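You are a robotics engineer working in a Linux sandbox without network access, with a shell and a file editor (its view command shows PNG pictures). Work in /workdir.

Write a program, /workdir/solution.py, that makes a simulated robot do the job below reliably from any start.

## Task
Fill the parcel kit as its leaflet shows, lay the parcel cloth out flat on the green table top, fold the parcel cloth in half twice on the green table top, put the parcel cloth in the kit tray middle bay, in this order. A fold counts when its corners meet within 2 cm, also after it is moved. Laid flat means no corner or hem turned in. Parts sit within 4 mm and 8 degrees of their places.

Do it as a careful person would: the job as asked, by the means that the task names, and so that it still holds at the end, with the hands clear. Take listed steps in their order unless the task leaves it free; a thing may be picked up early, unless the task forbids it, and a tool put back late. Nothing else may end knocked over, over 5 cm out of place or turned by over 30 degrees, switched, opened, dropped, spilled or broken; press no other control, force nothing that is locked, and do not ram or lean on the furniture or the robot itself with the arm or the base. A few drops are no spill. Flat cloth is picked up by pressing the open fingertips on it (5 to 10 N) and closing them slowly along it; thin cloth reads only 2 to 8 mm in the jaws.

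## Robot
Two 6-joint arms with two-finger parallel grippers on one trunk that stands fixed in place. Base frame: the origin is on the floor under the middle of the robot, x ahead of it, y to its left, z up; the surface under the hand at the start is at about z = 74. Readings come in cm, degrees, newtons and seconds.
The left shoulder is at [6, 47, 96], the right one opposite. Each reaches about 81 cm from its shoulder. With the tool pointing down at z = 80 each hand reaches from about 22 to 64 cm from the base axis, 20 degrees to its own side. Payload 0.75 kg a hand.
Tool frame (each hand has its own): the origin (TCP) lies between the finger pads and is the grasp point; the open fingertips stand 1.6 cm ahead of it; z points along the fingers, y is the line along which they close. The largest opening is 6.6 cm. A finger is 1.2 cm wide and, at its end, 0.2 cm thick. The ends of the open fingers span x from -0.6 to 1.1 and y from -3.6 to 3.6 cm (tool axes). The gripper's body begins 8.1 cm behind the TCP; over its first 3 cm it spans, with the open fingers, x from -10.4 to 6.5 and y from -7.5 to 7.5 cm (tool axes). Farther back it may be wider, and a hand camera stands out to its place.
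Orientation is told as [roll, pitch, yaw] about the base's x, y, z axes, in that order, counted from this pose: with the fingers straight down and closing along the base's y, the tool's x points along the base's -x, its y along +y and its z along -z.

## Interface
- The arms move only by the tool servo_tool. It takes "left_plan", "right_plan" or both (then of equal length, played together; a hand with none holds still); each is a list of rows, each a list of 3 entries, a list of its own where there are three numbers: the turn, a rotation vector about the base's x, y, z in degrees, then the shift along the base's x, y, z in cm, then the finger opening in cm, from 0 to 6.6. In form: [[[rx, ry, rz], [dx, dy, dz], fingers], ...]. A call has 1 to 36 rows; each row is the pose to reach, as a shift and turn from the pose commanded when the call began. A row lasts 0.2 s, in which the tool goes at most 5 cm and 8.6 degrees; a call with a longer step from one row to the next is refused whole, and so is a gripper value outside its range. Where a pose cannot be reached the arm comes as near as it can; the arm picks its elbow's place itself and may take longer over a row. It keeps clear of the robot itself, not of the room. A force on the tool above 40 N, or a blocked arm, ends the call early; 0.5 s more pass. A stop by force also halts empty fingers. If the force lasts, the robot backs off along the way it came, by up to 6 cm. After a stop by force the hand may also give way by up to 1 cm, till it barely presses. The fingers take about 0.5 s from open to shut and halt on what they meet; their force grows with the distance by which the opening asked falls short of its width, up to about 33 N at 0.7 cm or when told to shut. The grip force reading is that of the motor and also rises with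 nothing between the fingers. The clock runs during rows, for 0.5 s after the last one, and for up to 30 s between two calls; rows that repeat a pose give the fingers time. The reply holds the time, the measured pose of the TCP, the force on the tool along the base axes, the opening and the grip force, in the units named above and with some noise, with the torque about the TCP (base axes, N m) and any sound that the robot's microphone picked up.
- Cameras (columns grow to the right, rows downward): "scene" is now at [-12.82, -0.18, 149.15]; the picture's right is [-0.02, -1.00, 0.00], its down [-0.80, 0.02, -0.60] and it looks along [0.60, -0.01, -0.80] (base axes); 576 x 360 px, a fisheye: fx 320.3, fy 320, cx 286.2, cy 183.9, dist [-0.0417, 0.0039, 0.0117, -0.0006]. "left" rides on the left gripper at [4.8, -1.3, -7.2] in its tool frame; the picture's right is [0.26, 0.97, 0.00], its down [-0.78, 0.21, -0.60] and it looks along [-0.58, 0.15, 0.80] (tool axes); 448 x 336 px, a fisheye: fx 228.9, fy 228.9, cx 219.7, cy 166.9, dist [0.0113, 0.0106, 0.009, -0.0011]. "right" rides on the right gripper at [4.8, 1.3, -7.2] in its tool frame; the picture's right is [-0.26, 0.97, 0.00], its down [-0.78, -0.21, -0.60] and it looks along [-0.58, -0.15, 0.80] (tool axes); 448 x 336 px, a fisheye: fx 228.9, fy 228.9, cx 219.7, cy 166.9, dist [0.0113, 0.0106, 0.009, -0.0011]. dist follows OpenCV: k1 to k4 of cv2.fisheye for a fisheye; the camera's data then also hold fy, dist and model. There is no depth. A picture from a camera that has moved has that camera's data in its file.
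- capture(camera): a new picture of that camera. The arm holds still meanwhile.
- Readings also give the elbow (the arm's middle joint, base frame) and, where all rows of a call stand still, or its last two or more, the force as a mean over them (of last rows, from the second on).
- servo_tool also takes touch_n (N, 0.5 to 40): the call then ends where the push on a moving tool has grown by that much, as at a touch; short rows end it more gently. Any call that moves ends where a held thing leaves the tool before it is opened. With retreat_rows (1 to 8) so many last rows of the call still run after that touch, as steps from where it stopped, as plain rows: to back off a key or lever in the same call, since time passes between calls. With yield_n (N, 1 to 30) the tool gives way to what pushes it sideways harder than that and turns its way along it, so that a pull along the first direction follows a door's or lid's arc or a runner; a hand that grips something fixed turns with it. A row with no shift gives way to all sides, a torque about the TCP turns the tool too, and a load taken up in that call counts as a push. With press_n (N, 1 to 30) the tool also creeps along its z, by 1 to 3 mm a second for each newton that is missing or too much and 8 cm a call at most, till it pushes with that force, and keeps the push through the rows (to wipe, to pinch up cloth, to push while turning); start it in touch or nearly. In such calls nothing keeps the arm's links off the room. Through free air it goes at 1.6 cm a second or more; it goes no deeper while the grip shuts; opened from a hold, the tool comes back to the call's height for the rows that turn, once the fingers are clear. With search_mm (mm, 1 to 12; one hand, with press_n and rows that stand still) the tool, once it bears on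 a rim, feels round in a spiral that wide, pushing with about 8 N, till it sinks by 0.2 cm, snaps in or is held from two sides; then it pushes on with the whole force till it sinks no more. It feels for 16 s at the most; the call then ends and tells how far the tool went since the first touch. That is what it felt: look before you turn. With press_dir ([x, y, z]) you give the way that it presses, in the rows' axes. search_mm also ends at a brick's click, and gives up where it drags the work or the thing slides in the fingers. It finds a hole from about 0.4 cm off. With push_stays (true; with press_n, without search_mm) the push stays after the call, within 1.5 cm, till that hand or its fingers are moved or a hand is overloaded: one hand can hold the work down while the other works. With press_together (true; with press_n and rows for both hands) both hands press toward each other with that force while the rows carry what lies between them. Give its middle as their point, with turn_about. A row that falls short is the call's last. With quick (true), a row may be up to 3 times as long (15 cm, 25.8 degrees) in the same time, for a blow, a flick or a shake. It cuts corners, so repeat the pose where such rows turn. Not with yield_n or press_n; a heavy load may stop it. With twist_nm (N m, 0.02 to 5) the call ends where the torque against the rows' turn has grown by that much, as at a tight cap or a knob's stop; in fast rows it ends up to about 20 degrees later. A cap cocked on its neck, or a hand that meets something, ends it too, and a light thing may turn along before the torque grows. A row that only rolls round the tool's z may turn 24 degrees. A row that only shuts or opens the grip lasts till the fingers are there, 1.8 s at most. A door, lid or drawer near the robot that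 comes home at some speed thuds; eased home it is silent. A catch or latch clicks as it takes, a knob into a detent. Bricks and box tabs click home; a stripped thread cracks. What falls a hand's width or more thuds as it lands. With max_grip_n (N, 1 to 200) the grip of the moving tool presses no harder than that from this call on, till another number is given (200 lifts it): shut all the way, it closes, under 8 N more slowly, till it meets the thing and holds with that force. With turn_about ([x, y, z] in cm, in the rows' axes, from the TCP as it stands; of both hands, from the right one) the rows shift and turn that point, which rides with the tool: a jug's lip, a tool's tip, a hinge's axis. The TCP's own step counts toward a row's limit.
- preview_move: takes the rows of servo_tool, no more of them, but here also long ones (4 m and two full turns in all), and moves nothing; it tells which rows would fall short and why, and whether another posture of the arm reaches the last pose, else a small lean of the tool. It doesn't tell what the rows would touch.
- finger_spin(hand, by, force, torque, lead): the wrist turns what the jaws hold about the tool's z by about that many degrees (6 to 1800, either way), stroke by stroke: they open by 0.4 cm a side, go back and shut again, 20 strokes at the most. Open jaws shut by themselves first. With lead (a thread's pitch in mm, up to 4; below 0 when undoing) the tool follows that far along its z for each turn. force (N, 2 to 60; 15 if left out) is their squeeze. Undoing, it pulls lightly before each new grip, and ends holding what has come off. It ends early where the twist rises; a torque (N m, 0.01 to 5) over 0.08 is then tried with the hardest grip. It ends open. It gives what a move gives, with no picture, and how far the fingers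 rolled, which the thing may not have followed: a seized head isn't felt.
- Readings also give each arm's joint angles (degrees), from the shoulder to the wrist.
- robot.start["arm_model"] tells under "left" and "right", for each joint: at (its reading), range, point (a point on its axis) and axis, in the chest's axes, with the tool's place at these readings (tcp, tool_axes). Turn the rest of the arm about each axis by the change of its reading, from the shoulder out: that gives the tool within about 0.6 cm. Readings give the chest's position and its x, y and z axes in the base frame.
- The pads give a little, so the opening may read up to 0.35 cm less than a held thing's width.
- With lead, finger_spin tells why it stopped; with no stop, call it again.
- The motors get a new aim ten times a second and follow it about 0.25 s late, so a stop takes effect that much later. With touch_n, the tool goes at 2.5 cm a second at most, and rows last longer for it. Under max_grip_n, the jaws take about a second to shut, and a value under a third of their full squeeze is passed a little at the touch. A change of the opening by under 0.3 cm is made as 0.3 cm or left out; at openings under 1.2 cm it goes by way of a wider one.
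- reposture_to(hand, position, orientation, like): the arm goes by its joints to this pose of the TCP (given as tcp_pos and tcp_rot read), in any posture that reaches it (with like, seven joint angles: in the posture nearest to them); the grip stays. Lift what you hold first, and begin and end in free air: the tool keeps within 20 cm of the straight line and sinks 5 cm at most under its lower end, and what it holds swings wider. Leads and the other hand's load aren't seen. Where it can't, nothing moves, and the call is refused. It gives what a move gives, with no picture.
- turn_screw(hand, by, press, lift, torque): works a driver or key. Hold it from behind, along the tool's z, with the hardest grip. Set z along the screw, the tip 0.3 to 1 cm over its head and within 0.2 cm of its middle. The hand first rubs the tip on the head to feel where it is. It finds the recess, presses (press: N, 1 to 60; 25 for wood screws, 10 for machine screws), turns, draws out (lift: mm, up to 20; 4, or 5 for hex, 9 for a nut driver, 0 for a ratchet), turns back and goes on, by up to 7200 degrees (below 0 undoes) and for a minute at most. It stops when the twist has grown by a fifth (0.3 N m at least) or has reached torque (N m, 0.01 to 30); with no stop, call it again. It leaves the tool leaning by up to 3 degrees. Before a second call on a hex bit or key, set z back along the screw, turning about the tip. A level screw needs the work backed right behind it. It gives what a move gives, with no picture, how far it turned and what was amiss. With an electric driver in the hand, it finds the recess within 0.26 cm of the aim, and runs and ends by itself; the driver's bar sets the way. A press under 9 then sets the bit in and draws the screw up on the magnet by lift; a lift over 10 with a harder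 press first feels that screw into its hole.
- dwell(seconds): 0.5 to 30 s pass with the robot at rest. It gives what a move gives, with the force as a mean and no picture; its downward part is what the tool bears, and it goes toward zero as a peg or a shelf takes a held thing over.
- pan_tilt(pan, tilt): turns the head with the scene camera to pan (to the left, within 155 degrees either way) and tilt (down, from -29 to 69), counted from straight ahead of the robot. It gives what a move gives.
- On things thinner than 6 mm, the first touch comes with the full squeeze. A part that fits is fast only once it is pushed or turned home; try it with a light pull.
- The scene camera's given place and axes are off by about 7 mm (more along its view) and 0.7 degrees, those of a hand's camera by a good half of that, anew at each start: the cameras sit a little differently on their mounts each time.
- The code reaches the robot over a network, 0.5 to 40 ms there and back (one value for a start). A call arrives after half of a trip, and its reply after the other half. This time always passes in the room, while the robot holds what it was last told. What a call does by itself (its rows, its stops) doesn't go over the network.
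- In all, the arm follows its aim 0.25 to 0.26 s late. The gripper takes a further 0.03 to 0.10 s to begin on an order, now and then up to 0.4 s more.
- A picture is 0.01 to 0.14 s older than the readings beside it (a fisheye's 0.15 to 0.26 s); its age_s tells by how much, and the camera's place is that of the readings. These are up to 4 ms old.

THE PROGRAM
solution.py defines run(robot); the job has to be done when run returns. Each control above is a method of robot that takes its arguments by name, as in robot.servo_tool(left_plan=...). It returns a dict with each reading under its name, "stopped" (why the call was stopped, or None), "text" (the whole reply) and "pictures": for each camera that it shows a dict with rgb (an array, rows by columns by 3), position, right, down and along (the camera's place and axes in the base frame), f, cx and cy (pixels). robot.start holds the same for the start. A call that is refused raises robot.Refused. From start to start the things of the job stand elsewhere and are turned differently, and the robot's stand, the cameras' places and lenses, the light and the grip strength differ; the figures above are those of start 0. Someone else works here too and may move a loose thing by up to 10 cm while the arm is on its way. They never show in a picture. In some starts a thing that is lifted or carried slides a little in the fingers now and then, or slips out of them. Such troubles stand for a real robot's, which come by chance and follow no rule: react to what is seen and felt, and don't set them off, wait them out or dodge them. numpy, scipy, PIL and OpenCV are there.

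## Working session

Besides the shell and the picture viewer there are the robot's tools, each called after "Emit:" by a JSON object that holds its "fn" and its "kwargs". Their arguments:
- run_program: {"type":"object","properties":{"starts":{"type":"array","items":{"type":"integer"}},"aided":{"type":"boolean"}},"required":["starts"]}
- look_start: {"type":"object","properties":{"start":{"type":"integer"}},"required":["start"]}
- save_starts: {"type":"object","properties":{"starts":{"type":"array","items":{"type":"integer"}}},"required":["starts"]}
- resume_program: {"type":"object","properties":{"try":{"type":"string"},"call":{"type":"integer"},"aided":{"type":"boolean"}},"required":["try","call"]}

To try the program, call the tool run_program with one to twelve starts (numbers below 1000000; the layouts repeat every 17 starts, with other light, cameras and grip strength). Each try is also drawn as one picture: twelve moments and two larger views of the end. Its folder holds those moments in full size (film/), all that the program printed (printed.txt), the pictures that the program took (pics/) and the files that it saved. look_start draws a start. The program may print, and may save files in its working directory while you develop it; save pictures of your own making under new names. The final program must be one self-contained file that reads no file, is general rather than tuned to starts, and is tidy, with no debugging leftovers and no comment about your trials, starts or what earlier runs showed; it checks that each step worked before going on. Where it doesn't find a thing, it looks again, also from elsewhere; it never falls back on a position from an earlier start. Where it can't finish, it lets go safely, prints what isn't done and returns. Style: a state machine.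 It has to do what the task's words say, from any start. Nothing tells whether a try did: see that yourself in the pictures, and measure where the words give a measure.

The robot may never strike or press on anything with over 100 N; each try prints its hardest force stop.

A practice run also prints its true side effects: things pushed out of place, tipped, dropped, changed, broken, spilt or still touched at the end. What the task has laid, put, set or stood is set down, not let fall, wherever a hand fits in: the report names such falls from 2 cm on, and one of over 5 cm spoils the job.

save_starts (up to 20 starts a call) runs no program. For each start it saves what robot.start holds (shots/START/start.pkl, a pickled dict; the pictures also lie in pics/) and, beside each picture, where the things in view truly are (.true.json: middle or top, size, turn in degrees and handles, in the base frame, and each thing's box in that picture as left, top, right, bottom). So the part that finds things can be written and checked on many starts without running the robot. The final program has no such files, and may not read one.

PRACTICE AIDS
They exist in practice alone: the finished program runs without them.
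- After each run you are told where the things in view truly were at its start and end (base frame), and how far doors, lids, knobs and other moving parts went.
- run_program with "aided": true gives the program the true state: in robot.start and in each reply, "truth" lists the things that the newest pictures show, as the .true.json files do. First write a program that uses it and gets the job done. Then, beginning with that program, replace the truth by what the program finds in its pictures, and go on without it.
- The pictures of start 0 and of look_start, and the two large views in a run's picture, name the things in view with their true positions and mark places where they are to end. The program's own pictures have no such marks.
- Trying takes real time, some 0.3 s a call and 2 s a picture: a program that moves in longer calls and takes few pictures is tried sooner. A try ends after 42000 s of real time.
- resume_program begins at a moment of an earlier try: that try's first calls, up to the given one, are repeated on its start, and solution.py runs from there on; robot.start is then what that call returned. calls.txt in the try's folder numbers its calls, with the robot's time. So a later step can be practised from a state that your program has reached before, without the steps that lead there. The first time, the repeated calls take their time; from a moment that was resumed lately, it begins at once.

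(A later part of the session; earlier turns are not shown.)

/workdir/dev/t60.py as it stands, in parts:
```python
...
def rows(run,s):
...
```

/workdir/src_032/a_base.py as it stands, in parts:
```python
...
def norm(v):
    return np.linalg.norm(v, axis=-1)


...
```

```bash
cd /workdir/dev; cat t87.py; cat dbg.py | head -150
```

```text
# tow: pinch and shear
import sys,re,json,numpy as np
from t60 import rows
np.set_printoptions(suppress=True,linewidth=220,precision=1,floatmode='fixed',sign=' ')
num=lambda t:[float(x) for x in re.findall(r'-?\d+\.\d*',t)]
for run,ss in zip(sys.argv[1::2],sys.argv[2::2]):
  for s in ss.split():
    d=f'/workdir/runs/{run}_start{s}/'; R=rows(run,s); G={r[0]:r for r in R}
    if 's-opened' not in G: continue
    L=open(d+'log.txt').read().split('\n'); a,b=G['s-before'][1],G['s-taken'][1]; W=[l for l in L if l[:1]=='[' and a<=int(l[1:].split()[0])<=b]
    lv=[num(l.split('level')[1]) for l in W if '] level' in l][-1]; st=[num(l.split('stroked')[1]) for l in W if '] stroked' in l][-1]; w=num([l for l in W if '] lifted' in l][-1].split('lifted')[1])[-1]
    V=[l.split('VARIANT')[1] for l in L if 'VARIANT' in l][0]
    T={json.loads(l)[0]:json.loads(l) for l in open(d+'trace.txt')}; m=max(k for k in T if k<=b and T[k][2][1][3]>4); P=np.array(T[m][2][1]); C=np.array(T[m][1]); m2=min(k for k in T if k>m); P2=np.array(T[m2][2][1])
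    B,K,O=(G[n][2] for n in('s-before','s-taken','s-opened')); rel=lambda C:C[:,0]-C[0,0]
    print(run,s,num(V),'w %.2f'%w,'table %.2f rise %.2f'%tuple(lv[1:3]),'miss',np.array(st[:3]),'F %.0f'%st[5],'pad %.1f>%.1f'%(C[0,0]-P[0],C[0,0]-P2[0]),'| pinch',(K-B)[:,0],'tow',(rel(O)-rel(K))[1:],'lat',((O-O[0])-(K-K[0]))[1:,1])
import numpy as np, pickle, cv2, time, os
from PIL import Image
np.set_printoptions(suppress=True,linewidth=220,precision=2)
QUIET=[False]; ECHO=[False]; STATE={'t':0,'n':0}
def fmt(a):
    if isinstance(a,np.ndarray) and a.shape==(4,4):
        return 'P(%.2f %.2f %.2f|x %.1f|z %.3f %.3f %.3f)'%(*a[:3,3],np.degrees(np.arctan2(a[1,0],a[0,0])),*a[:3,2])
    if isinstance(a,(float,np.floating)): return '%.2f'%a
    if isinstance(a,(list,tuple)): return '('+' '.join(fmt(x) for x in a)+')'
    return str(a)
def log(*a):
    s='[%d %.0f] '%(STATE['n'],STATE['t'])+' '.join(fmt(x) for x in a)
    if ECHO[0]: print(s)
    elif not QUIET[0]:
        with open('log.txt','a') as f: f.write(s+'\n')
def keep(name,obj):
    if ECHO[0] or QUIET[0]: return
    os.makedirs('keep',exist_ok=True)
    pickle.dump(obj,open('keep/%s.pkl'%name,'wb'))
def overlay(view,items=(),z=1):
    im=view.rgb.copy(); im[view.hidden>0]=im[view.hidden>0]//2+np.uint8([0,0,50])
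    im=cv2.resize(im,None,fx=z,fy=z,interpolation=cv2.INTER_CUBIC)
    for k,it in enumerate(items):
        P=it[0].edges(it[1],view.eye)[0] if isinstance(it,tuple) else np.reshape(it,(-1,3))
        for u in (view.pixel(P)+.5)*z-.5: cv2.circle(im,(int(round(u[0])),int(round(u[1]))),1 if isinstance(it,tuple) else 2,[(0,255,255),(255,255,0),(255,0,255)][k%3],-1)
    return im
def snap(name,view,items=()):
    if ECHO[0] or QUIET[0]: return
    os.makedirs('dbg',exist_ok=True)
    im=view if isinstance(view,np.ndarray) else overlay(view,items,2)
    Image.fromarray(im).save('dbg/%04d_%s.jpg'%(STATE['n'],name.replace(' ','_')),quality=90)
def truth(thing):
    """the true entry nearest to a thing's supposed middle, as text"""
    try:
        T=thing.T;m=thing.middle if hasattr(thing.shape,'length') else T[:3,3]-T[:3,2]*thing.shape.half[2]
        t=min((t for t in STATE['truth'] if t['name']==thing.shape.name),key=lambda t:np.linalg.norm(t['centre']-m))
        return 'mine-true %s true %s yaw %s tilt %s'%((m-t['centre']).round(2),t['centre'],t.get('yaw'),t.get('tilt'))
    except Exception as e: return ''
def _shared(G): return {k:v for k,v in G.items() if k in ('TRAY','BLACK','PINK','REEL','BOTTLE','CANDLE','WAX','SEAL','LEAFLET')}
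def checkpoint(job,state,G):
    if ECHO[0] or QUIET[0]: return
    ids={id(v):k for k,v in _shared(G).items()};ids[id(job.rig.robot)]='robot'
    class P(pickle.Pickler):
        def persistent_id(s,o):
            if isinstance(o,type) and G.get(o.__name__) is o: return 'class '+o.__name__
            return ids.get(id(o))
        def reducer_override(s,o):
            if type(o).__name__=='View': return (object.__new__,(type(o),),dict(o.__dict__,maps=None))
            return NotImplemented
    os.makedirs('keep',exist_ok=True)
    P(open('keep/ck%04d.pkl'%STATE['n'],'wb'),2).dump((job,state,dict(STATE)))
def restore(path,robot,G):
    class U(pickle.Unpickler):
        def persistent_load(s,k): return robot if k=='robot' else G[k[6:]] if k.startswith('class ') else G[k]
    job,state,st=U(open(path,'rb')).load();STATE.update(st)
    import glob; fs=glob.glob(os.path.dirname(path)+'/view*.pkl')
    if fs: BIAS[0]=pickle.load(open(sorted(fs)[-1],'rb'))['bias']
    return job,state
def resumed(robot,G):
    """(job,state) if this run is a resume; dev/resume.json maps 'time' of the moment to a checkpoint"""
    import glob,json
    if robot.start.get('time',0)<1: return None
    best=None
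    for d in open('/workdir/dev/resume.txt').read().split():
        for l in open(f'/workdir/runs/{d}/log.txt'):
            if ' CHECKPOINT ' in l:
                w=l.split();k=w.index('CHECKPOINT');miss=abs(float(w[k+2])-robot.start['left_tcp_pos'][0])+abs(float(w[k+3])-robot.start['right_tcp_pos'][1])+abs(float(w[k+4])-robot.start['time'])/20
                if best is None or miss<=best[0]: best=(miss,f'/workdir/runs/{d}/keep/ck%04d.pkl'%int(w[k+1]))
    job,state=restore(best[1],robot,G);log('resumed',best)
    return job,state
def mark(job,state,G):
    log('STATE',state,'CHECKPOINT',STATE['n'],job.rig.left.fk(job.rig.left.q)[0,3],job.rig.right.fk(job.rig.right.q)[1,3],float(STATE['t']))
    checkpoint(job,state,G)
# ---- cloth
V={}; BIAS=[np.eye(4)]
def tc():
    return next((t for t in STATE.get('truth') or [] if t['name']=='parcel cloth'),None)
def own():
    t=tc(); return None if not t or 'own_corners' not in t else np.array(t['own_corners'])@BIAS[0][:3,:3].T+BIAS[0][:3,3]
def view(c,v,name='v'):
    if ECHO[0] or QUIET[0]: return
    name+='-'+(v.arm.name if v.arm else 'scene'); snap(name,v.rgb)
    if V.get('keep'): keep('view%04d_%s'%(STATE['n'],name),dict(rgb=v.rgb,lens=v.lens,frame=v.frame,hidden=v.hidden,reference=v.reference,arm=v.arm and v.arm.name,truth=STATE.get('truth') or [],tcps=[b.tcp for b in c.rig.arms],bias=BIAS[0],tray=c.rig.things[0].T,leaflet=c.rig.things[3].T))
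def status(name):
    C=own()
    if C is not None:
        D=np.linalg.norm(C[:,None]-C,axis=-1)
        log('TRUE',name,C.round(2).tolist(),'open',tc()['lies_open'],'top',tc()['top_z'],'d01 %.1f d32 %.1f d03 %.1f d12 %.1f max %.1f'%(D[0,1],D[3,2],D[0,3],D[1,2],D.max()))
def shots(c,name):
    if not V.get('shots'): return
    for a in [a for a in c.rig.arms if a.tcp[0,3]>18 and abs(a.tcp[1,3])<56][:2]+[None]*(name!='pinched'): view(c,c.rig.picture(a),name)
    status(name); log('widths',[a.width for a in c.rig.arms],[a.tcp[:3,3] for a in c.rig.arms])
def crease(c,across):
    C=own()
    if C is None: return ''
    out=[]
    for a,b in (c.rig.arms,c.rig.arms[::-1]):
        p,q=[x.tcp[:3,:3]@(.25,0,1.6)+x.tcp[:3,3] for x in (a,b)]; d=(C-p)@across; near=np.linalg.norm(C-p,axis=1)<np.linalg.norm(C-q,axis=1)
        out.append(d[near].round(2).tolist())
    return 'true offsets %s'%out
def outline(c,vs):
    status('look')
    if ECHO[0] or QUIET[0]: return
    o=c.outline; m=o.middle; H=27; st=H/195; g=np.arange(H,-H,-st)[:390]; P=np.stack(np.meshgrid(g+m[0],g+m[1],[74.15],indexing='ij'),-1)[:,:,0]; acc=0;w=0
    for v in vs:
        k=v.sees(P)*(1/np.linalg.norm(P-v.eye,axis=-1))**8; u=v.pixel(P).astype(np.float32); acc=acc+k[...,None]*cv2.remap(v.rgb,u[...,0],u[...,1],cv2.INTER_LINEAR); w=w+k
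    im=np.ascontiguousarray(np.uint8(acc/(w[...,None]+1e-40))); U=lambda p:(int(round((m[1]+H-p[1])/st)),int(round((m[0]+H-p[0])/st)))
    for p,s in zip(o.rim,o.sure): cv2.circle(im,U(p),0,(0,0,255) if s else (255,0,255))
    for k,p in enumerate(own() if own() is not None else []): cv2.circle(im,U(p),2,(255,0,0),-1); cv2.putText(im,str(k),U(p-(2,0,0)),0,.4,(255,0,0),1)
    for k in o.corners()[:6]:
        a=np.radians(k.inward); cv2.line(im,U(k.point),U(k.point+2.3*np.array([np.cos(a),np.sin(a),0])),(0,255,255),1); cv2.putText(im,'%d'%(100*k.score),U(k.point+(1,0,0)),0,.45,(255,255,0),1)
    cv2.putText(im,'%.0f %.0f'%tuple(m[:2]),(300,385),0,.45,(255,255,255),1); snap('top',im)
def behind(corner,folds,share):
    """the true verdict, where there is one"""
    C=own()
    if C is None or not V.get('true behind'): return share
    near=C[np.argsort(np.linalg.norm(C[:,:2]-corner[:2],axis=1))[:2*folds]]
    low=near[:,2].min()<75.6; log('true behind',low,near[:,2]); return float(low)
def quick(c,name,arm=None,corner=None):
    "perhaps one hand picture, and the true tips"
    if not V.get('quick'): return
    if arm: view(c,c.rig.picture(arm),name)
    C=own(); nm=np.linalg.norm
    if C is None: return
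    D=nm(C[:,None]-C,axis=-1); H=nm(C[:,None,:2]-C[:,:2],axis=-1); P=np.array([.25,0,1.6])
    near=[(a.name[0],k,t.round(1).tolist()) for a in c.rig.arms for k in range(4) for t in [a.tcp[:3,:3].T@(C[k]-a.tcp[:3,3])-P] if nm(t)<8 and a.width<3]
    log('XP',name,'spread %.1f (3d %.1f)'%(H.max(),D.max()),'rel',(C-np.r_[C[:,:2].mean(0),74]).round(1).tolist(),'mean',C.mean(0)[:2],*(['corner',corner[:2]] if corner is not None else []),*(['tool',near,[a.width for a in c.rig.arms]] if near else []))
    return H.max()
def scene(c,name):
    if V.get('quick'): view(c,c.rig.picture(),name); quick(c,name)
def trace(rig,name):
    C=own() if V.get('trace') and name=='servo_tool' and not (ECHO[0] or QUIET[0]) else None
    if C is not None:
        import json
        with open('trace.txt','a') as f: f.write(json.dumps([STATE['n'],C.round(2).tolist(),[(a.tcp[:3,:3]@(.25,0,1.6)+a.tcp[:3,3]).round(2).tolist()+[a.width] for a in rig.arms],tc()['lies_open']])+'\n')
RR=np.array([(-14.6,20.6),(14.6,20.6),(14.6,-20.6),(-14.6,-20.6)])
def errors(C):
    "how far each true corner lies inward of the best rectangle: (across, along)"
    best=None; C=C[:,:2]; norm=lambda a:np.linalg.norm(a,axis=-1)
    for M in (RR,RR*(1,-1)):
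        for drop in (None,0,1,2,3):
            k=[i for i in range(4) if i!=drop]; a=M[k]-M[k].mean(0); b=C[k]-C[k].mean(0)
            t=np.arctan2((a[:,0]*b[:,1]-a[:,1]*b[:,0]).sum(),(a*b).sum()); Q=np.array([[np.cos(t),-np.sin(t)],[np.sin(t),np.cos(t)]])
            d=((M-M[k].mean(0))@Q.T+C[k].mean(0)-C)@Q*np.sign(M); s=np.minimum(norm(d),1.2).sum()
            if best is None or s<best[0]: best=(s,d)
    return best[1]
def verdict(c,fault):
    C=own()
    if C is None or ECHO[0] or QUIET[0]: return fault
    if c.folds:
```

```bash
cd /workdir/dev; sed -n 150,200p dbg.py; ls ../runs | sed 's/_start/ /' | awk '{a[$1]=a[$1]" "$2} END{for(k in a) print k, a[k]}' | sort | tail -9
```

```text
    if c.folds:
        log('XP verdict',c.folds,fault); quick(c,'looked')
        return None if V.get('go on') else fault
    e=errors(C); worst=np.linalg.norm(e,axis=1).max()
    log('XP verdict',0,fault,'| worst %.1f'%worst,e.round(1).tolist(),'z',(C[:,2]-74).round(1).tolist(),'open',tc()['lies_open'],c.remedies)
    if not fault and worst>V.get('worst',1.5) and V.get('veto',0)>0: V['veto']-=1; return 'VETO'
    return fault
022  87 88 89 90 91 92 93 94 95 96 97 98
023  92
024  92
025  100 101 102 103 104 105 106 107 108 109 110 99
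026  111 112 113 114 115 116 117 118 119 120 121 122
029  123 124 125 126 127 128 129 130 131 132 133 134
030  136 137 138 139 141 145 146 147 148 151 162 165
031  136 137 138 139 141 145 146 147 148 151 162 165
032  179 181 182 185 196 199
```

```bash
cd /workdir/dev; python3 t87.py 029 "123 124 125 126 127 128 129 130 131 132 133 134" 030 "136 137 138 139 141 145 146 147 148 151 162 165" 031 "136 137 138 139 141 145 146 147 148 151 162 165" 032 "179 182 199" 2>&1 | cut -c1-230; for r in 031; do for s in 136 137 138 139 141 145 146 147 148 151 162 165; do echo -n "$s: "; grep -a "REAL MIN" ../runs/${r}_start$s/log.txt | cut -c1-60 | tr '\n' ' '; grep -a "did" ../runs/${r}_start$s/log.txt | awk '{ if ($4=="take"||$4=="seat") k=$NF; if($4=="fold" && $5=="min") f=$NF; if ($4=="stow") s=$NF } END{print "kit",k,"fold",f,"stow",s}'; done; done
```

```text
029 123 [] w 0.90 table -0.08 rise 0.23 miss [-0.2  0.0  0.1] F 10 pad 17.6>15.7 | pinch [ 0.3  0.3  0.3  0.4] tow [-0.1 -1.9 -1.7] lat [ 0.1  0.3  0.3]
029 124 [] w 0.76 table 0.01 rise -0.01 miss [-0.2 -0.0 -0.2] F 7 pad 18.2>16.2 | pinch [ 0.5  0.4  0.0  0.4] tow [-0.4 -2.3 -1.4] lat [ 0.9  0.4 -0.3]
029 125 [] w 0.36 table 0.01 rise 0.29 miss [ 0.1 -0.1  0.1] F 9 pad 17.5>15.2 | pinch [-1.1 -1.2 -1.5 -1.1] tow [ 0.4 -0.2 -0.2] lat [ 0.3  0.6  0.1]
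029 126 [] w 0.76 table -0.54 rise 0.24 miss [ 0.1  0.2  0.0] F 11 pad 15.8>13.6 | pinch [ 0.6  0.5  0.2  0.5] tow [-0.3 -2.5 -3.0] lat [ 0.4  1.9  0.2]
029 127 [] w 0.76 table -0.15 rise 0.25 miss [ 0.1  0.1  0.1] F 10 pad 18.5>16.2 | pinch [ 0.7  0.8 -0.3  0.7] tow [ 0.1 -1.8 -1.1] lat [ 0.2  2.0 -0.2]
029 129 [] w 0.99 table -0.00 rise 0.28 miss [-0.1  0.0  0.0] F 10 pad 18.8>16.8 | pinch [ 0.1 -0.1 -0.3 -0.0] tow [ 0.1 -0.7 -0.3] lat [ 0.2  0.6 -0.1]
029 132 [] w 0.40 table 0.17 rise 0.25 miss [-0.0 -0.1  0.1] F 10 pad 17.3>15.3 | pinch [ 0.5  0.5 -0.1  0.2] tow [ 0.7 -1.1 -1.0] lat [-0.1  0.5  0.3]
029 133 [] w 0.80 table -0.18 rise 0.28 miss [-0.1 -0.0 -0.0] F 10 pad 18.1>16.1 | pinch [ 0.8  1.0 -0.2  0.9] tow [-0.2 -1.1 -1.0] lat [ 0.2  0.1 -0.1]
031 136 [0.4, 1.35] w 0.39 table -0.11 rise 0.27 miss [-0.2  0.2  0.1] F 10 pad 18.9>17.0 | pinch [-0.7 -0.7 -1.0 -0.8] tow [ 0.1 -0.5 -0.4] lat [ 0.3  0.4  0.0]
031 137 [1.0, 1.35] w 0.28 table 0.26 rise 0.33 miss [ 0.1  0.0  0.2] F 11 pad 17.0>14.8 | pinch [-0.1  0.0 -0.3  0.0] tow [ 0.6 -0.8  0.0] lat [ 0.1  0.6  0.0]
031 138 [0.7, 1.35] w 0.73 table -0.04 rise 0.32 miss [-0.0  0.2  0.2] F 10 pad 17.4>15.4 | pinch [ 0.8  0.8  0.8  0.8] tow [-0.1 -0.9  0.0] lat [ 0.2  0.6  0.3]
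031 139 [0.7, 1.0] w 0.30 table 0.06 rise 0.37 miss [-0.1 -0.1  0.1] F 10 pad 17.7>15.9 | pinch [ 0.0  0.1  0.0  0.2] tow [ 0.5 -0.2  0.2] lat [ 0.0  0.6  0.2]
031 141 [0.7, 1.0] w 0.34 table -0.29 rise 0.24 miss [-0.0 -0.0  0.1] F 12 pad 17.0>15.0 | pinch [ 0.3  0.3  0.2  0.2] tow [ 0.8 -0.6  0.2] lat [-0.4  1.3  0.1]
031 146 [1.0, 1.35] w 0.28 table 0.01 rise 0.31 miss [ 0.0  0.0  0.1] F 12 pad 16.8>14.7 | pinch [ 1.3  1.2  0.1  1.0] tow [ 0.7 -1.1 -0.1] lat [-0.2  1.2 -0.0]
031 147 [0.4, 1.0] w 0.35 table 0.20 rise 0.25 miss [ 0.1  0.0  0.1] F 11 pad 17.6>15.7 | pinch [-0.5 -0.6 -0.3 -0.5] tow [ 0.5 -0.8  0.3] lat [ 0.1  0.3  0.2]
031 165 [0.4, 1.0] w 0.38 table 0.11 rise 0.26 miss [-0.1 -0.0  0.1] F 11 pad 18.9>17.0 | pinch [-0.8 -0.8 -0.9 -0.9] tow [ 1.0 -0.0  0.1] lat [-0.1 -0.1 -0.1]
032 179 [] w 0.36 table -0.17 rise 0.23 miss [ 0.2  0.0  0.1] F 10 pad 17.5>15.1 | pinch [-0.2 -0.2 -0.3 -0.2] tow [ 0.3  0.7  0.3] lat [ 0.1  0.3  0.2]
032 182 [] w 0.40 table 0.13 rise 0.31 miss [-0.0 -0.1  0.1] F 11 pad 17.3>15.3 | pinch [-0.5 -0.4 -0.4 -0.5] tow [ 1.3  0.5  0.4] lat [-0.7  0.2  0.0]
032 199 [] w 0.30 table 0.12 rise 0.27 miss [ 0.1  0.1  0.3] F 11 pad 18.2>15.9 | pinch [ 1.1  1.0 -0.2  0.9] tow [ 0.3 -1.2 -0.5] lat [ 0.1  1.2 -0.1]
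136: [604 1208] REAL MIN 90.39 cpu 119.14 kit 50.73 fold 68.49 stow 86.85
137: [516 1042] REAL MIN 87.84 cpu 99.40 kit 35.79 fold 64.15 stow 84.52
138: [492 953] REAL MIN 77.72 cpu 85.90 kit 34.71 fold 57.87 stow 74.51
139: [524 1040] REAL MIN 84.60 cpu 100.68 kit 39.95 fold 63.26 stow 80.50
141: [551 1040] REAL MIN 82.74 cpu 107.54 kit 37.48 fold 59.94 stow 78.45
145: [723 1437] REAL MIN 105.60 cpu 145.56 kit 38.59 fold 97.35 stow 
146: [500 984] REAL MIN 81.45 cpu 103.00 kit 35.78 fold 60.53 stow 77.99
147: [517 1015] REAL MIN 83.81 cpu 95.98 kit 36.35 fold 60.13 stow 79.35
148: [651 1301] REAL MIN 104.06 cpu 137.14 kit 35.73 fold 95.08 stow 
151: [699 1421] REAL MIN 101.64 cpu 144.91 kit 46.94 fold 101.63 stow 
162: [608 1276] REAL MIN 93.75 cpu 147.43 kit 37.86 fold  stow 
165: [511 987] REAL MIN 87.24 cpu 95.14 kit 37.36 fold 65.09 stow 83.39
```

```bash
cd /workdir/dev; cat t60.py | head -30; cat > t88.py <<'E'
# corner stack in the tray's frame (x outward along the packet, y lateral), relative to c0
import sys,numpy as np
from t60 import rows
np.set_printoptions(suppress=True,linewidth=250,precision=1,floatmode='fixed',sign=' ')
for run,ss in zip(sys.argv[1::2],sys.argv[2::2]):
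  for s in ss.split():
    R=rows(run,s); G={r[0]:r for r in R}
    if 's-opened' not in G: continue
    out=[]
    for n in ('s-before','s-opened','stowed'):
        if n not in G: continue
        C=G[n][2]; D=np.linalg.norm(C[:,None]-C,axis=-1).max(); H=np.linalg.norm(C[:,None,:2]-C[:,:2],axis=-1).max()
        o=[1,0,3,2]; r=C[o]-C[1]
        out.append('x%s y%s z%s %.1f/%.1f'%(r[1:,0],r[1:,1],r[1:,2],H,D))
    print(run,s,' | '.join(out))
E
python3 t88.py 029 "123 124 125 126 127 128 129 130 131 132 133 134" 031 "136 137 138 139 141 145 146 147 148 151 162 165" 032 "179 182 199"
```

```text
# fold / stow history: t60.py RUN "starts" [names]
import sys,re,numpy as np
np.set_printoptions(suppress=True,linewidth=200,precision=1)
def rows(run,s):
    out=[]
    for l in open(f'/workdir/runs/{run}_start{s}/log.txt'):
        m=re.match(r'\[(\d+) \d+\] XP (\S+(?: fold| slide)?) spread (\S+) \(3d (\S+)\) rel (.*?) mean \[(.*?)\]',l)
        if m:
            C=np.array([float(x) for x in re.findall(r'-?\d+\.\d+',m[5])]).reshape(4,3); C[:,:2]+=[float(x) for x in m[6].split()]
            out.append((m[2],int(m[1]),C))
        elif ' lifted ' in l: out.append(('lift',0,' '.join(l.split()[3:])))
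    return out
if __name__=='__main__':
  for s in sys.argv[2].split():
    R=rows(sys.argv[1],s); print('==',s); k0=next((i for i,r in enumerate(R) if r[0]=='f-taken'),1)-1
    for name,n,C in R[k0:]:
        if name=='lift': print('     lift',C); continue
        if len(sys.argv)>3 and name not in sys.argv[3].split(','): continue
        d=lambda i,j:C[i]-C[j]; far=np.linalg.norm(C[:,None]-C,axis=-1); H=np.linalg.norm(C[:,None,:2]-C[:,:2],axis=-1)
        if far.max()>12:
            P=[(0,1),(3,2)] if far[0,1]<far[0,3] else [(0,3),(1,2)]
            print('  %4d %-12s'%(n,name),*['c%d-c%d %s'%(j,i,d(j,i)) for i,j in P])
        else:
            o=np.argsort(C[:,2]); print('  %4d %-12s %.1f/%.1f'%(n,name,H.max(),far.max()),*['c%d %s'%(k,C[k]-np.r_[C[0,:2],0]) for k in range(4)])
029 123 x[-0.2  2.5  0.9] y[ 0.3 -0.5 -0.3] z[ 0.1  0.7  0.2] 2.8/2.9 | x[-0.1  1.0 -0.9] y[ 0.2 -0.3  0.0] z[ 0.1  1.9  0.4] 1.9/2.4 | x[-0.1 -0.1 -0.3] y[ 0.6  0.5  0.6] z[ 0.2  2.0  1.3] 0.7/2.1
029 124 x[ 0.2  1.6  0.6] y[ 1.0  1.0 -0.3] z[ 0.2  1.2  1.6] 1.9/2.2 | x[ 0.6  0.6 -1.7] y[ 0.1 -0.3 -0.7] z[ 0.5  1.7  2.2] 2.4/3.0 | x[ 0.0  0.0 -1.1] y[ 0.0 -0.3 -0.1] z[ 0.2  2.5  3.6] 1.1/3.8
029 125 x[ 0.0  1.2  0.0] y[ 0.7  0.1 -0.7] z[ 0.2  1.0  1.1] 1.4/1.7 | x[-0.3  0.7 -0.9] y[ 0.4  0.1 -0.2] z[ 0.0  1.0  1.1] 1.6/1.6 | x[-0.4  1.1 -0.6] y[ 0.0  0.0  0.0] z[ 0.3  1.1  1.1] 1.7/1.7
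029 126 x[-0.3  4.9  3.7] y[ 1.1 -1.2 -1.5] z[ 0.4  1.1  1.4] 5.7/5.7 | x[ 0.1  2.2  1.2] y[ 0.7 -1.7 -0.1] z[ 0.4  2.5  1.6] 3.2/3.8 | x[ 0.1  1.2  1.8] y[ 0.5 -1.5 -0.2] z[ 0.6  2.8  1.5] 2.3/3.4
029 127 x[ 0.4  1.5  0.1] y[ 0.6  0.6  0.3] z[ 0.3  1.0  1.6] 1.6/1.9 | x[ 0.2  0.2 -2.9] y[ 0.4  0.2  3.0] z[ 0.3  1.5  0.4] 4.2/4.3 | x[ 0.5  0.5 -1.0] y[ 0.3  0.3  3.5] z[-0.1  3.1  3.1] 3.6/4.8
029 129 x[-0.2  0.1 -0.7] y[ 0.6  0.9  0.4] z[ 0.2  0.9  1.4] 0.9/1.6 | x[-0.1 -0.2 -1.7] y[ 0.5  0.6  0.9] z[ 0.4  1.0  1.2] 1.9/2.3 | x[ 0.0 -0.8 -1.3] y[ 0.7  0.6  1.0] z[ 0.5  3.6  2.9] 1.6/3.7
029 132 x[-0.9  0.8 -0.7] y[ 0.9  0.4  0.6] z[ 0.1  0.6  0.7] 1.8/1.8 | x[-1.6 -1.2 -3.1] y[ 1.1  0.9  1.6] z[ 0.3  0.8  0.5] 3.5/3.5 | x[-0.4  0.0 -1.6] y[ 2.1  1.9  2.3] z[ 0.4  0.9  0.8] 2.8/2.9
029 133 x[-0.1  1.3  0.4] y[ 0.7  0.3 -0.2] z[ 0.2  0.9  1.5] 1.5/1.7 | x[ 0.0  0.5 -1.6] y[ 0.4 -0.1  0.2] z[ 0.2  1.0  1.7] 2.1/2.3 | x[-0.1  0.0 -0.2] y[ 0.3  0.1  0.3] z[ 0.3  1.9  1.9] 0.4/1.9
031 136 x[ 0.1  0.6 -0.3] y[ 0.8  0.7  0.2] z[ 0.1  0.9  1.4] 1.0/1.5 | x[ 0.0  0.0 -1.2] y[ 0.6  0.4  0.5] z[ 0.2  1.0  1.3] 1.3/1.8 | x[ 0.0  0.3 -1.0] y[ 0.7 -0.1  0.6] z[ 0.2  3.0  2.7] 1.5/3.0
031 137 x[-0.5  1.9  0.3] y[ 0.7 -0.4 -0.4] z[ 0.1  0.9  0.7] 2.6/2.8 | x[-1.2  1.3 -1.4] y[ 0.6 -0.6  0.3] z[ 0.0  0.7  0.3] 2.8/2.9 | x[-0.5  0.1 -0.5] y[ 0.6 -0.9  0.3] z[ 0.1  1.5  1.2] 1.6/2.1
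031 138 x[-0.4  1.9  0.8] y[ 0.8 -0.1  0.1] z[ 0.0  1.2  1.0] 2.5/2.7 | x[-0.3  2.0  0.0] y[ 0.5 -0.2  0.5] z[ 0.1  1.2  1.4] 2.4/2.6 | x[ 0.1  0.2  0.1] y[ 0.5  0.0  0.0] z[ 0.4  1.4  4.1] 0.5/4.1
031 139 x[-0.3  1.9  0.4] y[ 0.6 -0.7 -0.6] z[ 0.2  0.8  0.6] 2.6/2.6 | x[-0.9  1.7 -0.4] y[ 0.6 -0.3  0.2] z[ 0.2  0.7  0.5] 2.8/2.8 | x[-0.6  0.0 -0.2] y[ 0.6 -0.8 -0.2] z[ 0.1  1.8  2.2] 1.5/2.3
031 141 x[-0.5  1.8 -0.4] y[ 1.2  0.3  0.4] z[ 0.0  1.1  0.9] 2.5/2.7 | x[-1.3  1.1 -1.9] y[ 1.6  0.8  2.1] z[ 0.0  0.8  0.5] 3.3/3.3 | x[-0.6  0.0 -0.6] y[ 1.6  0.5  2.0] z[ 0.0  2.1  1.4] 2.1/2.5
031 146 x[-0.9  2.5  0.5] y[ 0.7 -0.4 -0.3] z[ 0.0  0.5  1.3] 3.6/3.6 | x[-1.5  1.5 -2.4] y[ 0.8  0.0  1.7] z[ 0.2  1.0  2.0] 4.3/4.4 | x[-0.8 -0.1 -1.5] y[ 0.8 -0.2  1.8] z[ 0.1  1.7  1.8] 2.4/3.0
031 147 x[-0.8  1.9  0.1] y[ 1.3  0.4  0.7] z[ 0.2  0.7  0.9] 2.8/2.9 | x[-1.2  1.8 -1.0] y[ 1.2  0.5  1.0] z[ 0.2  1.0  1.9] 3.1/3.2 | x[-1.1  0.2 -0.6] y[ 1.1  0.0  1.0] z[-0.2  1.7  1.4] 1.7/2.6
031 165 x[ 0.3  0.8  0.0] y[ 0.6 -0.1 -0.4] z[ 0.1  1.1  1.3] 1.0/1.6 | x[-0.7 -0.2 -1.1] y[ 0.6 -0.1 -0.4] z[-0.1  1.0  1.3] 1.2/1.8 | x[-0.2  0.1 -0.2] y[ 0.6 -0.2 -0.3] z[ 0.1  1.3  1.3] 0.9/1.5
032 179 x[ 1.2  2.7  1.7] y[ 2.2  1.5  1.1] z[ 0.2  0.6  1.2] 3.1/3.1 | x[ 0.9  2.7  2.0] y[ 2.2  1.7  1.4] z[ 0.1  0.2  1.1] 3.2/3.2 | x[ 0.9  2.7  1.9] y[ 2.2  1.7  1.4] z[ 0.1  0.3  1.1] 3.2/3.2
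032 182 x[ 0.0  1.2 -0.3] y[ 0.2 -0.6 -0.8] z[ 0.6  0.7  1.5] 1.5/1.7 | x[-1.4  0.2 -1.1] y[ 0.9  0.2  0.1] z[ 0.5  0.8  1.5] 1.7/1.9 | x[-1.4  0.2 -1.1] y[ 1.1  0.2  0.3] z[ 0.5  0.7  1.5] 1.8/1.9
032 199 x[ 0.2  1.0  0.1] y[ 0.8  0.8  0.3] z[ 0.2  1.0  1.4] 1.3/1.6 | x[ 0.0  0.1 -2.6] y[ 0.6  0.4  1.7] z[ 0.2  1.1  1.3] 3.1/3.4 | x[ 0.0  0.0 -1.5] y[ 0.6 -0.2  1.7] z[ 0.2  3.5  1.9] 2.4/3.5
```

```bash
cd /workdir/dev; grep -n "dbg.V" ../src_031/*.py | head; ls ../runs/032_start199/dbg | tail -12; cat > t89.py <<'E'
import sys,glob,cv2,numpy as np
name=sys.argv[1]; ims=[]
for rs in sys.argv[2].split():
    r,s=rs.split(':'); f=sorted(glob.glob(f'/workdir/runs/{r}_start{s}/dbg/*{name}*.jpg'))
    if not f: continue
    im=cv2.imread(f[-1]); x0,y0,x1,y1=eval(sys.argv[3]); im=cv2.resize(im[y0:y1,x0:x1],None,fx=float(sys.argv[4]),fy=float(sys.argv[4]),interpolation=cv2.INTER_CUBIC)
    cv2.putText(im,rs,(4,16),0,.55,(0,0,255),2); ims.append(im)
n=int(sys.argv[5]); ims+=[0*ims[0]]*(-len(ims)%n)
cv2.imwrite('/workdir/pics/a.png',np.vstack([np.hstack(ims[i:i+n]) for i in range(0,len(ims),n)]))
E
python3 t89.py s-taken "032:182 032:179 031:165 031:136 032:199 031:146 031:141 031:139 031:147 031:137 031:138 029:133" "(90,40,370,300)" 1.3 4
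```

```text
../src_031/h_cloth.py:564:        dbg.V['gap'] = gap  # DBG
../src_031/h_cloth.py:576:        log('slide way', middle[:2], swivel, 'gap', dbg.V['gap'], np.c_[way[:, :2], spins].round(0).tolist(), cost)  # DBG
../src_031/h_cloth.py:599:        way += dbg.V.get('share', 0) * (np.array([(-16.75, 12), (-12.75, 16), (-6.25, 16.5), (-1.75, 12.5), (2.25, 8.5), (5.75, 4), (7.55, 1.6)]) @ (inward, Z) - way)  # DBG
../src_031/h_cloth.py:600:        grab.rise = dbg.V.get('rise', 1.35)  # DBG
0494_v-scene.jpg
0497_v-right.jpg
0511_v-right.jpg
0512_v-scene.jpg
0514_v-right.jpg
0515_top.jpg
0515_v-scene.jpg
0518_v-right.jpg
0528_s-taken-right.jpg
0530_s-landed-right.jpg
0539_b-jogged-right.jpg
0541_check-right.jpg
```

View /workdir/pics/a.png

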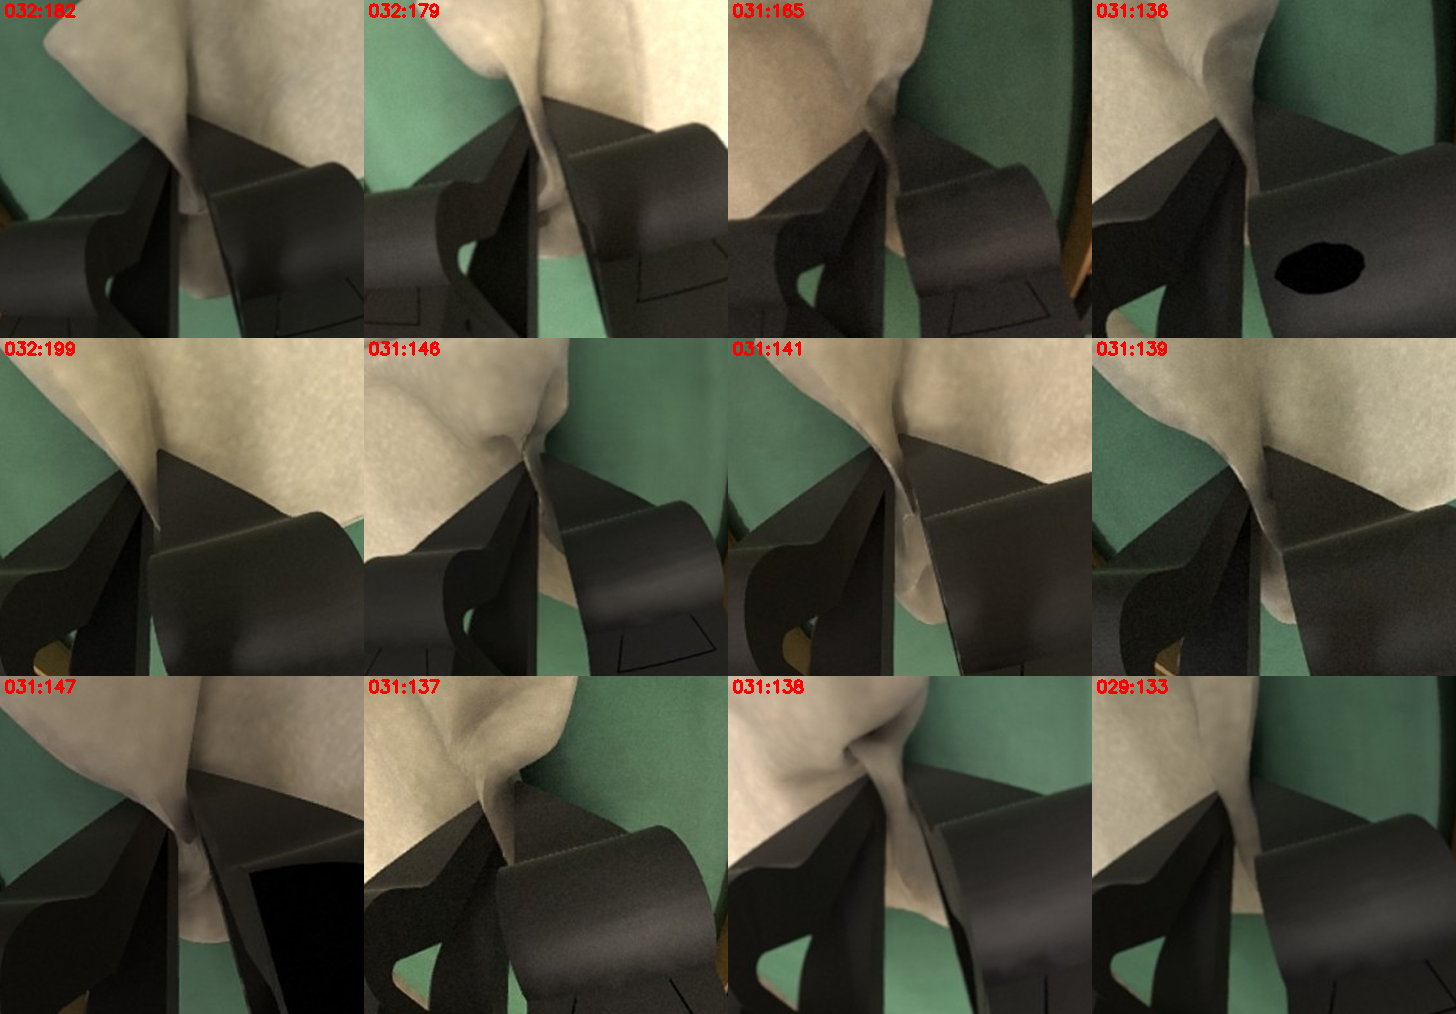

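```bash
cd /workdir/runs; for d in 029_* 031_* 032_*; do grep -a -A1 "XP verdict [12]" $d/log.txt | grep -av "^--" | paste - - | sed -E 's/\[[0-9]+ [0-9]+\] XP //g; s/rel .*//' | awk -v d=$d '{print d, $0}' ; done | cut -c1-150; cat ../src/e_outline.py | sed -n 95,172p
```

```text
029_start123 verdict 1 None	looked spread 41.9 (3d 41.9) 
029_start123 verdict 2 None	looked spread 2.9 (3d 3.0) 
029_start123 verdict 2 None	looked spread 2.8 (3d 2.9) 
029_start124 verdict 1 None	looked spread 41.8 (3d 41.8) 
029_start124 verdict 2 None	looked spread 1.9 (3d 2.2) 
029_start124 verdict 2 None	looked spread 1.9 (3d 2.2) 
029_start125 verdict 1 None	looked spread 41.7 (3d 41.7) 
029_start125 verdict 2 it measures 16.4 by 21.0 cm	looked spread 1.5 (3d 1.7) 
029_start125 verdict 2 None	looked spread 1.5 (3d 1.7) 
029_start126 verdict 1 None	looked spread 41.8 (3d 41.8) 
029_start126 verdict 2 it measures 17.0 by 22.8 cm	looked spread 5.6 (3d 5.6) 
029_start126 verdict 2 None	looked spread 5.6 (3d 5.7) 
029_start127 verdict 1 None	looked spread 41.7 (3d 41.7) 
029_start127 verdict 2 None	looked spread 1.6 (3d 1.9) 
029_start127 verdict 2 None	looked spread 1.5 (3d 1.8) 
029_start129 verdict 1 None	looked spread 41.7 (3d 41.7) 
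029_start129 verdict 2 None	looked spread 1.1 (3d 1.6) 
029_start129 verdict 2 None	looked spread 1.0 (3d 1.6) 
029_start132 verdict 1 None	looked spread 42.1 (3d 42.1) 
029_start132 verdict 2 None	looked spread 1.7 (3d 1.8) 
029_start132 verdict 2 None	looked spread 1.7 (3d 1.7) 
029_start133 verdict 1 None	looked spread 41.8 (3d 41.8) 
029_start133 verdict 2 None	looked spread 1.5 (3d 1.6) 
029_start133 verdict 2 None	looked spread 1.5 (3d 1.7) 
031_start136 verdict 1 None	looked spread 41.8 (3d 41.8) 
031_start136 verdict 2 None	looked spread 1.0 (3d 1.5) 
031_start136 verdict 2 None	looked spread 1.0 (3d 1.5) 
031_start137 verdict 1 None	looked spread 41.9 (3d 41.9) 
031_start137 verdict 2 None	looked spread 2.6 (3d 2.7) 
031_start137 verdict 2 None	looked spread 2.7 (3d 2.8) 
031_start138 verdict 1 None	looked spread 42.1 (3d 42.1) 
031_start138 verdict 2 None	looked spread 2.6 (3d 2.9) 
031_start138 verdict 2 None	looked spread 2.5 (3d 2.7) 
031_start139 verdict 1 None	looked spread 41.6 (3d 41.6) 
031_start139 verdict 2 None	looked spread 2.7 (3d 2.7) 
031_start139 verdict 2 None	looked spread 2.6 (3d 2.7) 
031_start141 verdict 1 None	looked spread 42.0 (3d 42.0) 
031_start141 verdict 2 it measures 16.1 by 21.4 cm	looked spread 2.4 (3d 2.6) 
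031_start141 verdict 2 None	looked spread 2.4 (3d 2.7) 
031_start145 verdict 1 None	looked spread 41.5 (3d 41.6) 
031_start146 verdict 1 None	looked spread 42.1 (3d 42.1) 
031_start146 verdict 2 None	looked spread 3.6 (3d 3.7) 
031_start146 verdict 2 None	looked spread 3.5 (3d 3.5) 
031_start147 verdict 1 None	looked spread 41.9 (3d 41.9) 
031_start147 verdict 2 None	looked spread 2.9 (3d 2.9) 
031_start147 verdict 2 None	looked spread 2.8 (3d 2.9) 
031_start148 verdict 1 None	looked spread 41.8 (3d 41.8) 
031_start165 verdict 1 None	looked spread 41.9 (3d 41.9) 
031_start165 verdict 2 None	looked spread 1.0 (3d 1.6) 
031_start165 verdict 2 None	looked spread 1.0 (3d 1.6) 
032_start179 verdict 1 None	looked spread 41.5 (3d 41.5) 
032_start179 verdict 2 None	looked spread 3.1 (3d 3.2) 
032_start179 verdict 2 None	looked spread 3.2 (3d 3.2) 
032_start182 verdict 1 None	looked spread 41.3 (3d 41.3) 
032_start182 verdict 2 None	looked spread 1.5 (3d 1.8) 
032_start182 verdict 2 None	looked spread 1.5 (3d 1.7) 
032_start199 verdict 1 None	looked spread 41.7 (3d 41.7) 
032_start199 verdict 2 None	looked spread 1.2 (3d 1.6) 
032_start199 verdict 2 None	looked spread 1.3 (3d 1.6) 
        four = indices[[a, halves[a, :, c].argmin(), c, halves[c, :, a].argmin()]]
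        return costs.min(), four, scores[four]

    def depths(self):
        """How far inside the outline each cell of the chart lies."""
        return cv2.distanceTransform(np.pad(np.uint8(self.mask), 1), cv2.DIST_L2, 5)[1:-1, 1:-1] * self.STEP

    def foothold(self, index, inset):
        """The point nearest to a place on the rim that lies so far inside the outline."""
        depths = self.depths()
        points = self.chart.xy[depths >= min(inset + self.STEP / 2, depths.max())]
        return on_table(points[norm(points - self.rim[index % len(self.rim)]).argmin()])

    def border(self, a, b, shares, reach):
        """How far the border lies to the right of the line from a to b, at these shares of it; nan where unseen."""
        steps = np.linspace(-reach, reach, 81)
        points = (a + shares[:, None] * (b - a))[:, None] + steps[:, None] * np.cross(unit(b - a), Z)
        values = self.at(self.values, points)
        inside = np.minimum.accumulate(np.maximum.accumulate(values[:, ::-1], 1)[:, ::-1], 1)
        known = (self.at(self.seen, points) > 0).all(1) & (inside[:, 0] > 0.9) & (inside[:, -1] < 0.1)
        return np.where(known, reach * (2 * inside.mean(1) - 1), np.nan)

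    def between(self, a, b):
        """The share of the rim that lies between two points on it, the shorter way round."""
        share = abs(norm(self.rim - a[:2]).argmin() - norm(self.rim - b[:2]).argmin()) / len(self.rim)
        return min(share, 1 - share)

    def quad(self):
        """The corners, anticlockwise, at which the outline's four straight sides meet."""
        corners = on_table(cv2.boxPoints(cv2.minAreaRect(np.float32(self.rim))))
        corners = corners[np.argsort(heading(corners - corners.mean(0)))]
        shares = np.linspace(0.12, 0.88, 30)
        for reach in (2.0, 0.8):
            lines = []
            for a, b in zip(corners, np.roll(corners, -1, 0)):
                ends = straight(shares, self.border(a, b, shares, reach))
                a, b = np.array([a, b]) + np.nan_to_num(ends)[:, None] * np.cross(unit(b - a), Z)
                lines.append(np.cross([*a[:2], 1], [*b[:2], 1]))
            meets = np.cross(np.roll(lines, 1, 0), lines)
            corners = on_table(meets[:, :2] / meets[:, 2:])
        return corners

    def chamfers(self, quad):
        """How much is missing of each of these corners, along its diagonal."""
        return ((on_table(self.rim)[:, None] - quad) * bisectors(quad)).sum(-1).min(0)

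    def fault(self, size, over, under, bow, chamfer=np.inf):
        """What keeps the outline from being a rectangle of this size, within these margins; None if nothing."""
        quad, rim = self.quad(), self.rim[self.sure]
        sides, chamfers = norm(np.roll(quad, -1, 0) - quad), self.chamfers(quad)
        misses = sides - np.tile(sorted(size, reverse=bool(sides[0] > sides[1])), 2)
        depths = np.array([cv2.pointPolygonTest(np.float32(quad[:, :2]), point, True) for point in rim.tolist()])
        clear = (norm(rim[:, None] - quad[:, :2]) > np.clip(2 * chamfers, 4, 12)).all(1)
        log('shape', sides, 'area', self.area / np.prod(size), 'depths', depths.min(initial=0), depths[clear].max(initial=0), 'chamfers', chamfers, 'sure', self.sure.mean())  # DBG
        if not -under <= misses.min() <= misses.max() <= over:
            return f"it measures {sides[::2].mean():.1f} by {sides[1::2].mean():.1f} cm"
        if max(-depths.min(initial=0), depths[clear].max(initial=0)) > bow:
            return "a side is not straight"
        return "a corner is turned in" if chamfers.max() > chamfer else None


def bisectors(quad):
    """The directions that lead inward from its corners."""
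    return unit(unit(np.roll(quad, 1, 0) - quad) + unit(np.roll(quad, -1, 0) - quad))


def straight(shares, values):
    """The values at shares 0 and 1 of a straight line through the known values, outliers left aside."""
    known = np.isfinite(values)
    if known.sum() < 4:
        return np.full(2, np.nan)
    factors, values = np.stack([1 - shares, shares], -1)[known], values[known]
    ends = np.full(2, np.median(values))
    for scale in (0.6, 0.3, 0.2, 0.2):
        weights = 1 / (1 + ((values - factors @ ends) / scale) ** 2)
        ends = np.linalg.solve(factors.T * weights @ factors + 0.02 * np.array([[1, -1], [-1, 1]]), factors.T @ (weights * values))
    return ends
```

```bash
cd /workdir/dev; cat t73.py | head -20; python3 t73.py 031 "136 137 138 139 141 145 146 147 148 151 162 165" | cut -c1-200 | tail -95
```

```text
# flat history: t73.py RUN "starts"
import sys,re,numpy as np
num=lambda t:[float(x) for x in re.findall(r'-?\d+\.\d*',t)]
for s in sys.argv[2].split():
    out=[]; ch=None
    for l in open(f'/workdir/runs/{sys.argv[1]}_start{s}/log.txt'):
        if 'chamfers' in l: ch=num(l.split('chamfers')[1].split(']')[0])
        elif 'XP verdict 0 ' in l:
            v=l.split('verdict 0 ')[1]; f=v.split(' |')[0]; e=np.reshape(num(v.split('worst')[1].split(' z ')[0])[1:],(4,2)); rem=re.findall(r'[a-z ]+',v.split('open')[1].split('(')[1]); last=v.strip()[-6:-1].strip()
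            f={'PAT':'PAT','None':'OK','a corner is turned in':'corner','a side is not straight':'side'}.get(f,'size')
            out.append('@%s %s %s ch%.1f %s'%(l[1:].split()[0],last[:1] if last[-1]!='l' else 'p',f,max(ch),'/'.join('%.1f'%x for x in np.hypot(*e.T))))
    print('==',s,' | '.join(out[2:]))
== 136 @428 p size ch8.4 1.3/14.3/0.1/1.4 | @448 p size ch4.3 0.2/3.0/5.1/3.0 | @462 p size ch0.4 0.6/0.5/0.4/1.9 | @476 p side ch0.5 0.1/0.6/0.1/0.4 | @489 p OK ch0.3 0.2/0.1/0.8/0.1
== 137 @354 p size ch11.4 0.2/14.5/0.4/0.4 | @368 p size ch2.5 0.9/6.8/0.8/0.1 | @382 p size ch0.6 0.6/0.6/0.4/2.6 | @396 p OK ch0.5 0.1/0.9/0.2/0.1
== 138 @361 p size ch6.8 0.1/10.4/0.2/0.2 | @375 p OK ch0.3 0.1/0.4/0.1/0.4
== 139 @364 p size ch10.4 1.0/13.1/0.9/1.8 | @378 p size ch2.6 1.8/4.1/1.7/0.4 | @392 p size ch0.7 0.1/0.7/0.5/0.9 | @406 p OK ch0.4 0.2/0.6/0.1/0.4
== 141 @396 p size ch2.3 1.8/2.1/0.3/5.4 | @416 p size ch0.8 0.1/0.5/0.2/0.4 | @433 p OK ch0.6 0.1/0.5/0.2/0.4
== 145 @352 p size ch8.7 1.4/15.7/0.7/2.1 | @366 p size ch2.7 0.1/2.5/4.9/2.4 | @380 p size ch2.3 0.6/4.8/0.7/1.0 | @393 p size ch2.7 0.5/2.6/4.3/2.2 | @404 l size ch2.5 1.6/4.4/1.1/0.6 | @434 o corne
== 146 @347 p size ch14.1 2.2/18.1/1.2/3.3 | @360 p size ch2.2 0.1/2.4/5.1/2.3 | @373 p size ch0.3 0.3/0.3/0.3/3.0 | @386 p OK ch0.2 0.6/0.6/0.4/0.4
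== 147 @351 p size ch11.0 1.3/17.2/0.9/2.0 | @370 p size ch3.4 1.4/8.4/1.1/0.4 | @383 p size ch0.5 0.6/0.8/0.5/2.9 | @396 p OK ch0.4 0.2/0.6/0.1/0.4
== 148 @350 p size ch10.5 6.2/10.9/2.6/4.4 | @364 p size ch3.0 4.8/2.8/3.7/3.1 | @378 p size ch1.7 0.4/3.9/0.6/0.7 | @392 p corner ch1.6 0.9/2.3/0.7/0.4 | @404 l corner ch1.8 0.9/2.4/0.7/0.4 | @430 o 
== 151 @421 p size ch5.6 5.3/5.0/0.9/17.8 | @435 p size ch6.0 3.4/1.1/2.7/12.6 | @449 p size ch5.2 0.2/0.2/0.3/12.9 | @463 p size ch5.5 1.3/0.4/1.0/10.2 | @474 l size ch5.2 1.3/0.3/1.1/9.7 | @501 o co
== 162 @339 p size ch9.1 1.8/15.2/0.9/2.5 | @353 p size ch3.5 1.7/6.1/1.4/0.4 | @366 p size ch2.2 0.3/3.0/0.7/2.3 | @380 p size ch2.2 0.3/3.0/0.7/2.3 | @410 p corner ch1.6 0.4/3.0/0.1/0.4 | @425 p cor
== 165 @343 p size ch10.2 0.5/15.4/0.4/0.8 | @357 p size ch2.2 0.4/3.8/2.8/0.9 | @371 p corner ch1.6 0.4/3.7/0.6/0.4 | @385 p size ch0.5 1.9/0.3/0.4/0.5 | @399 p OK ch0.5 0.0/0.5/0.6/0.6
```

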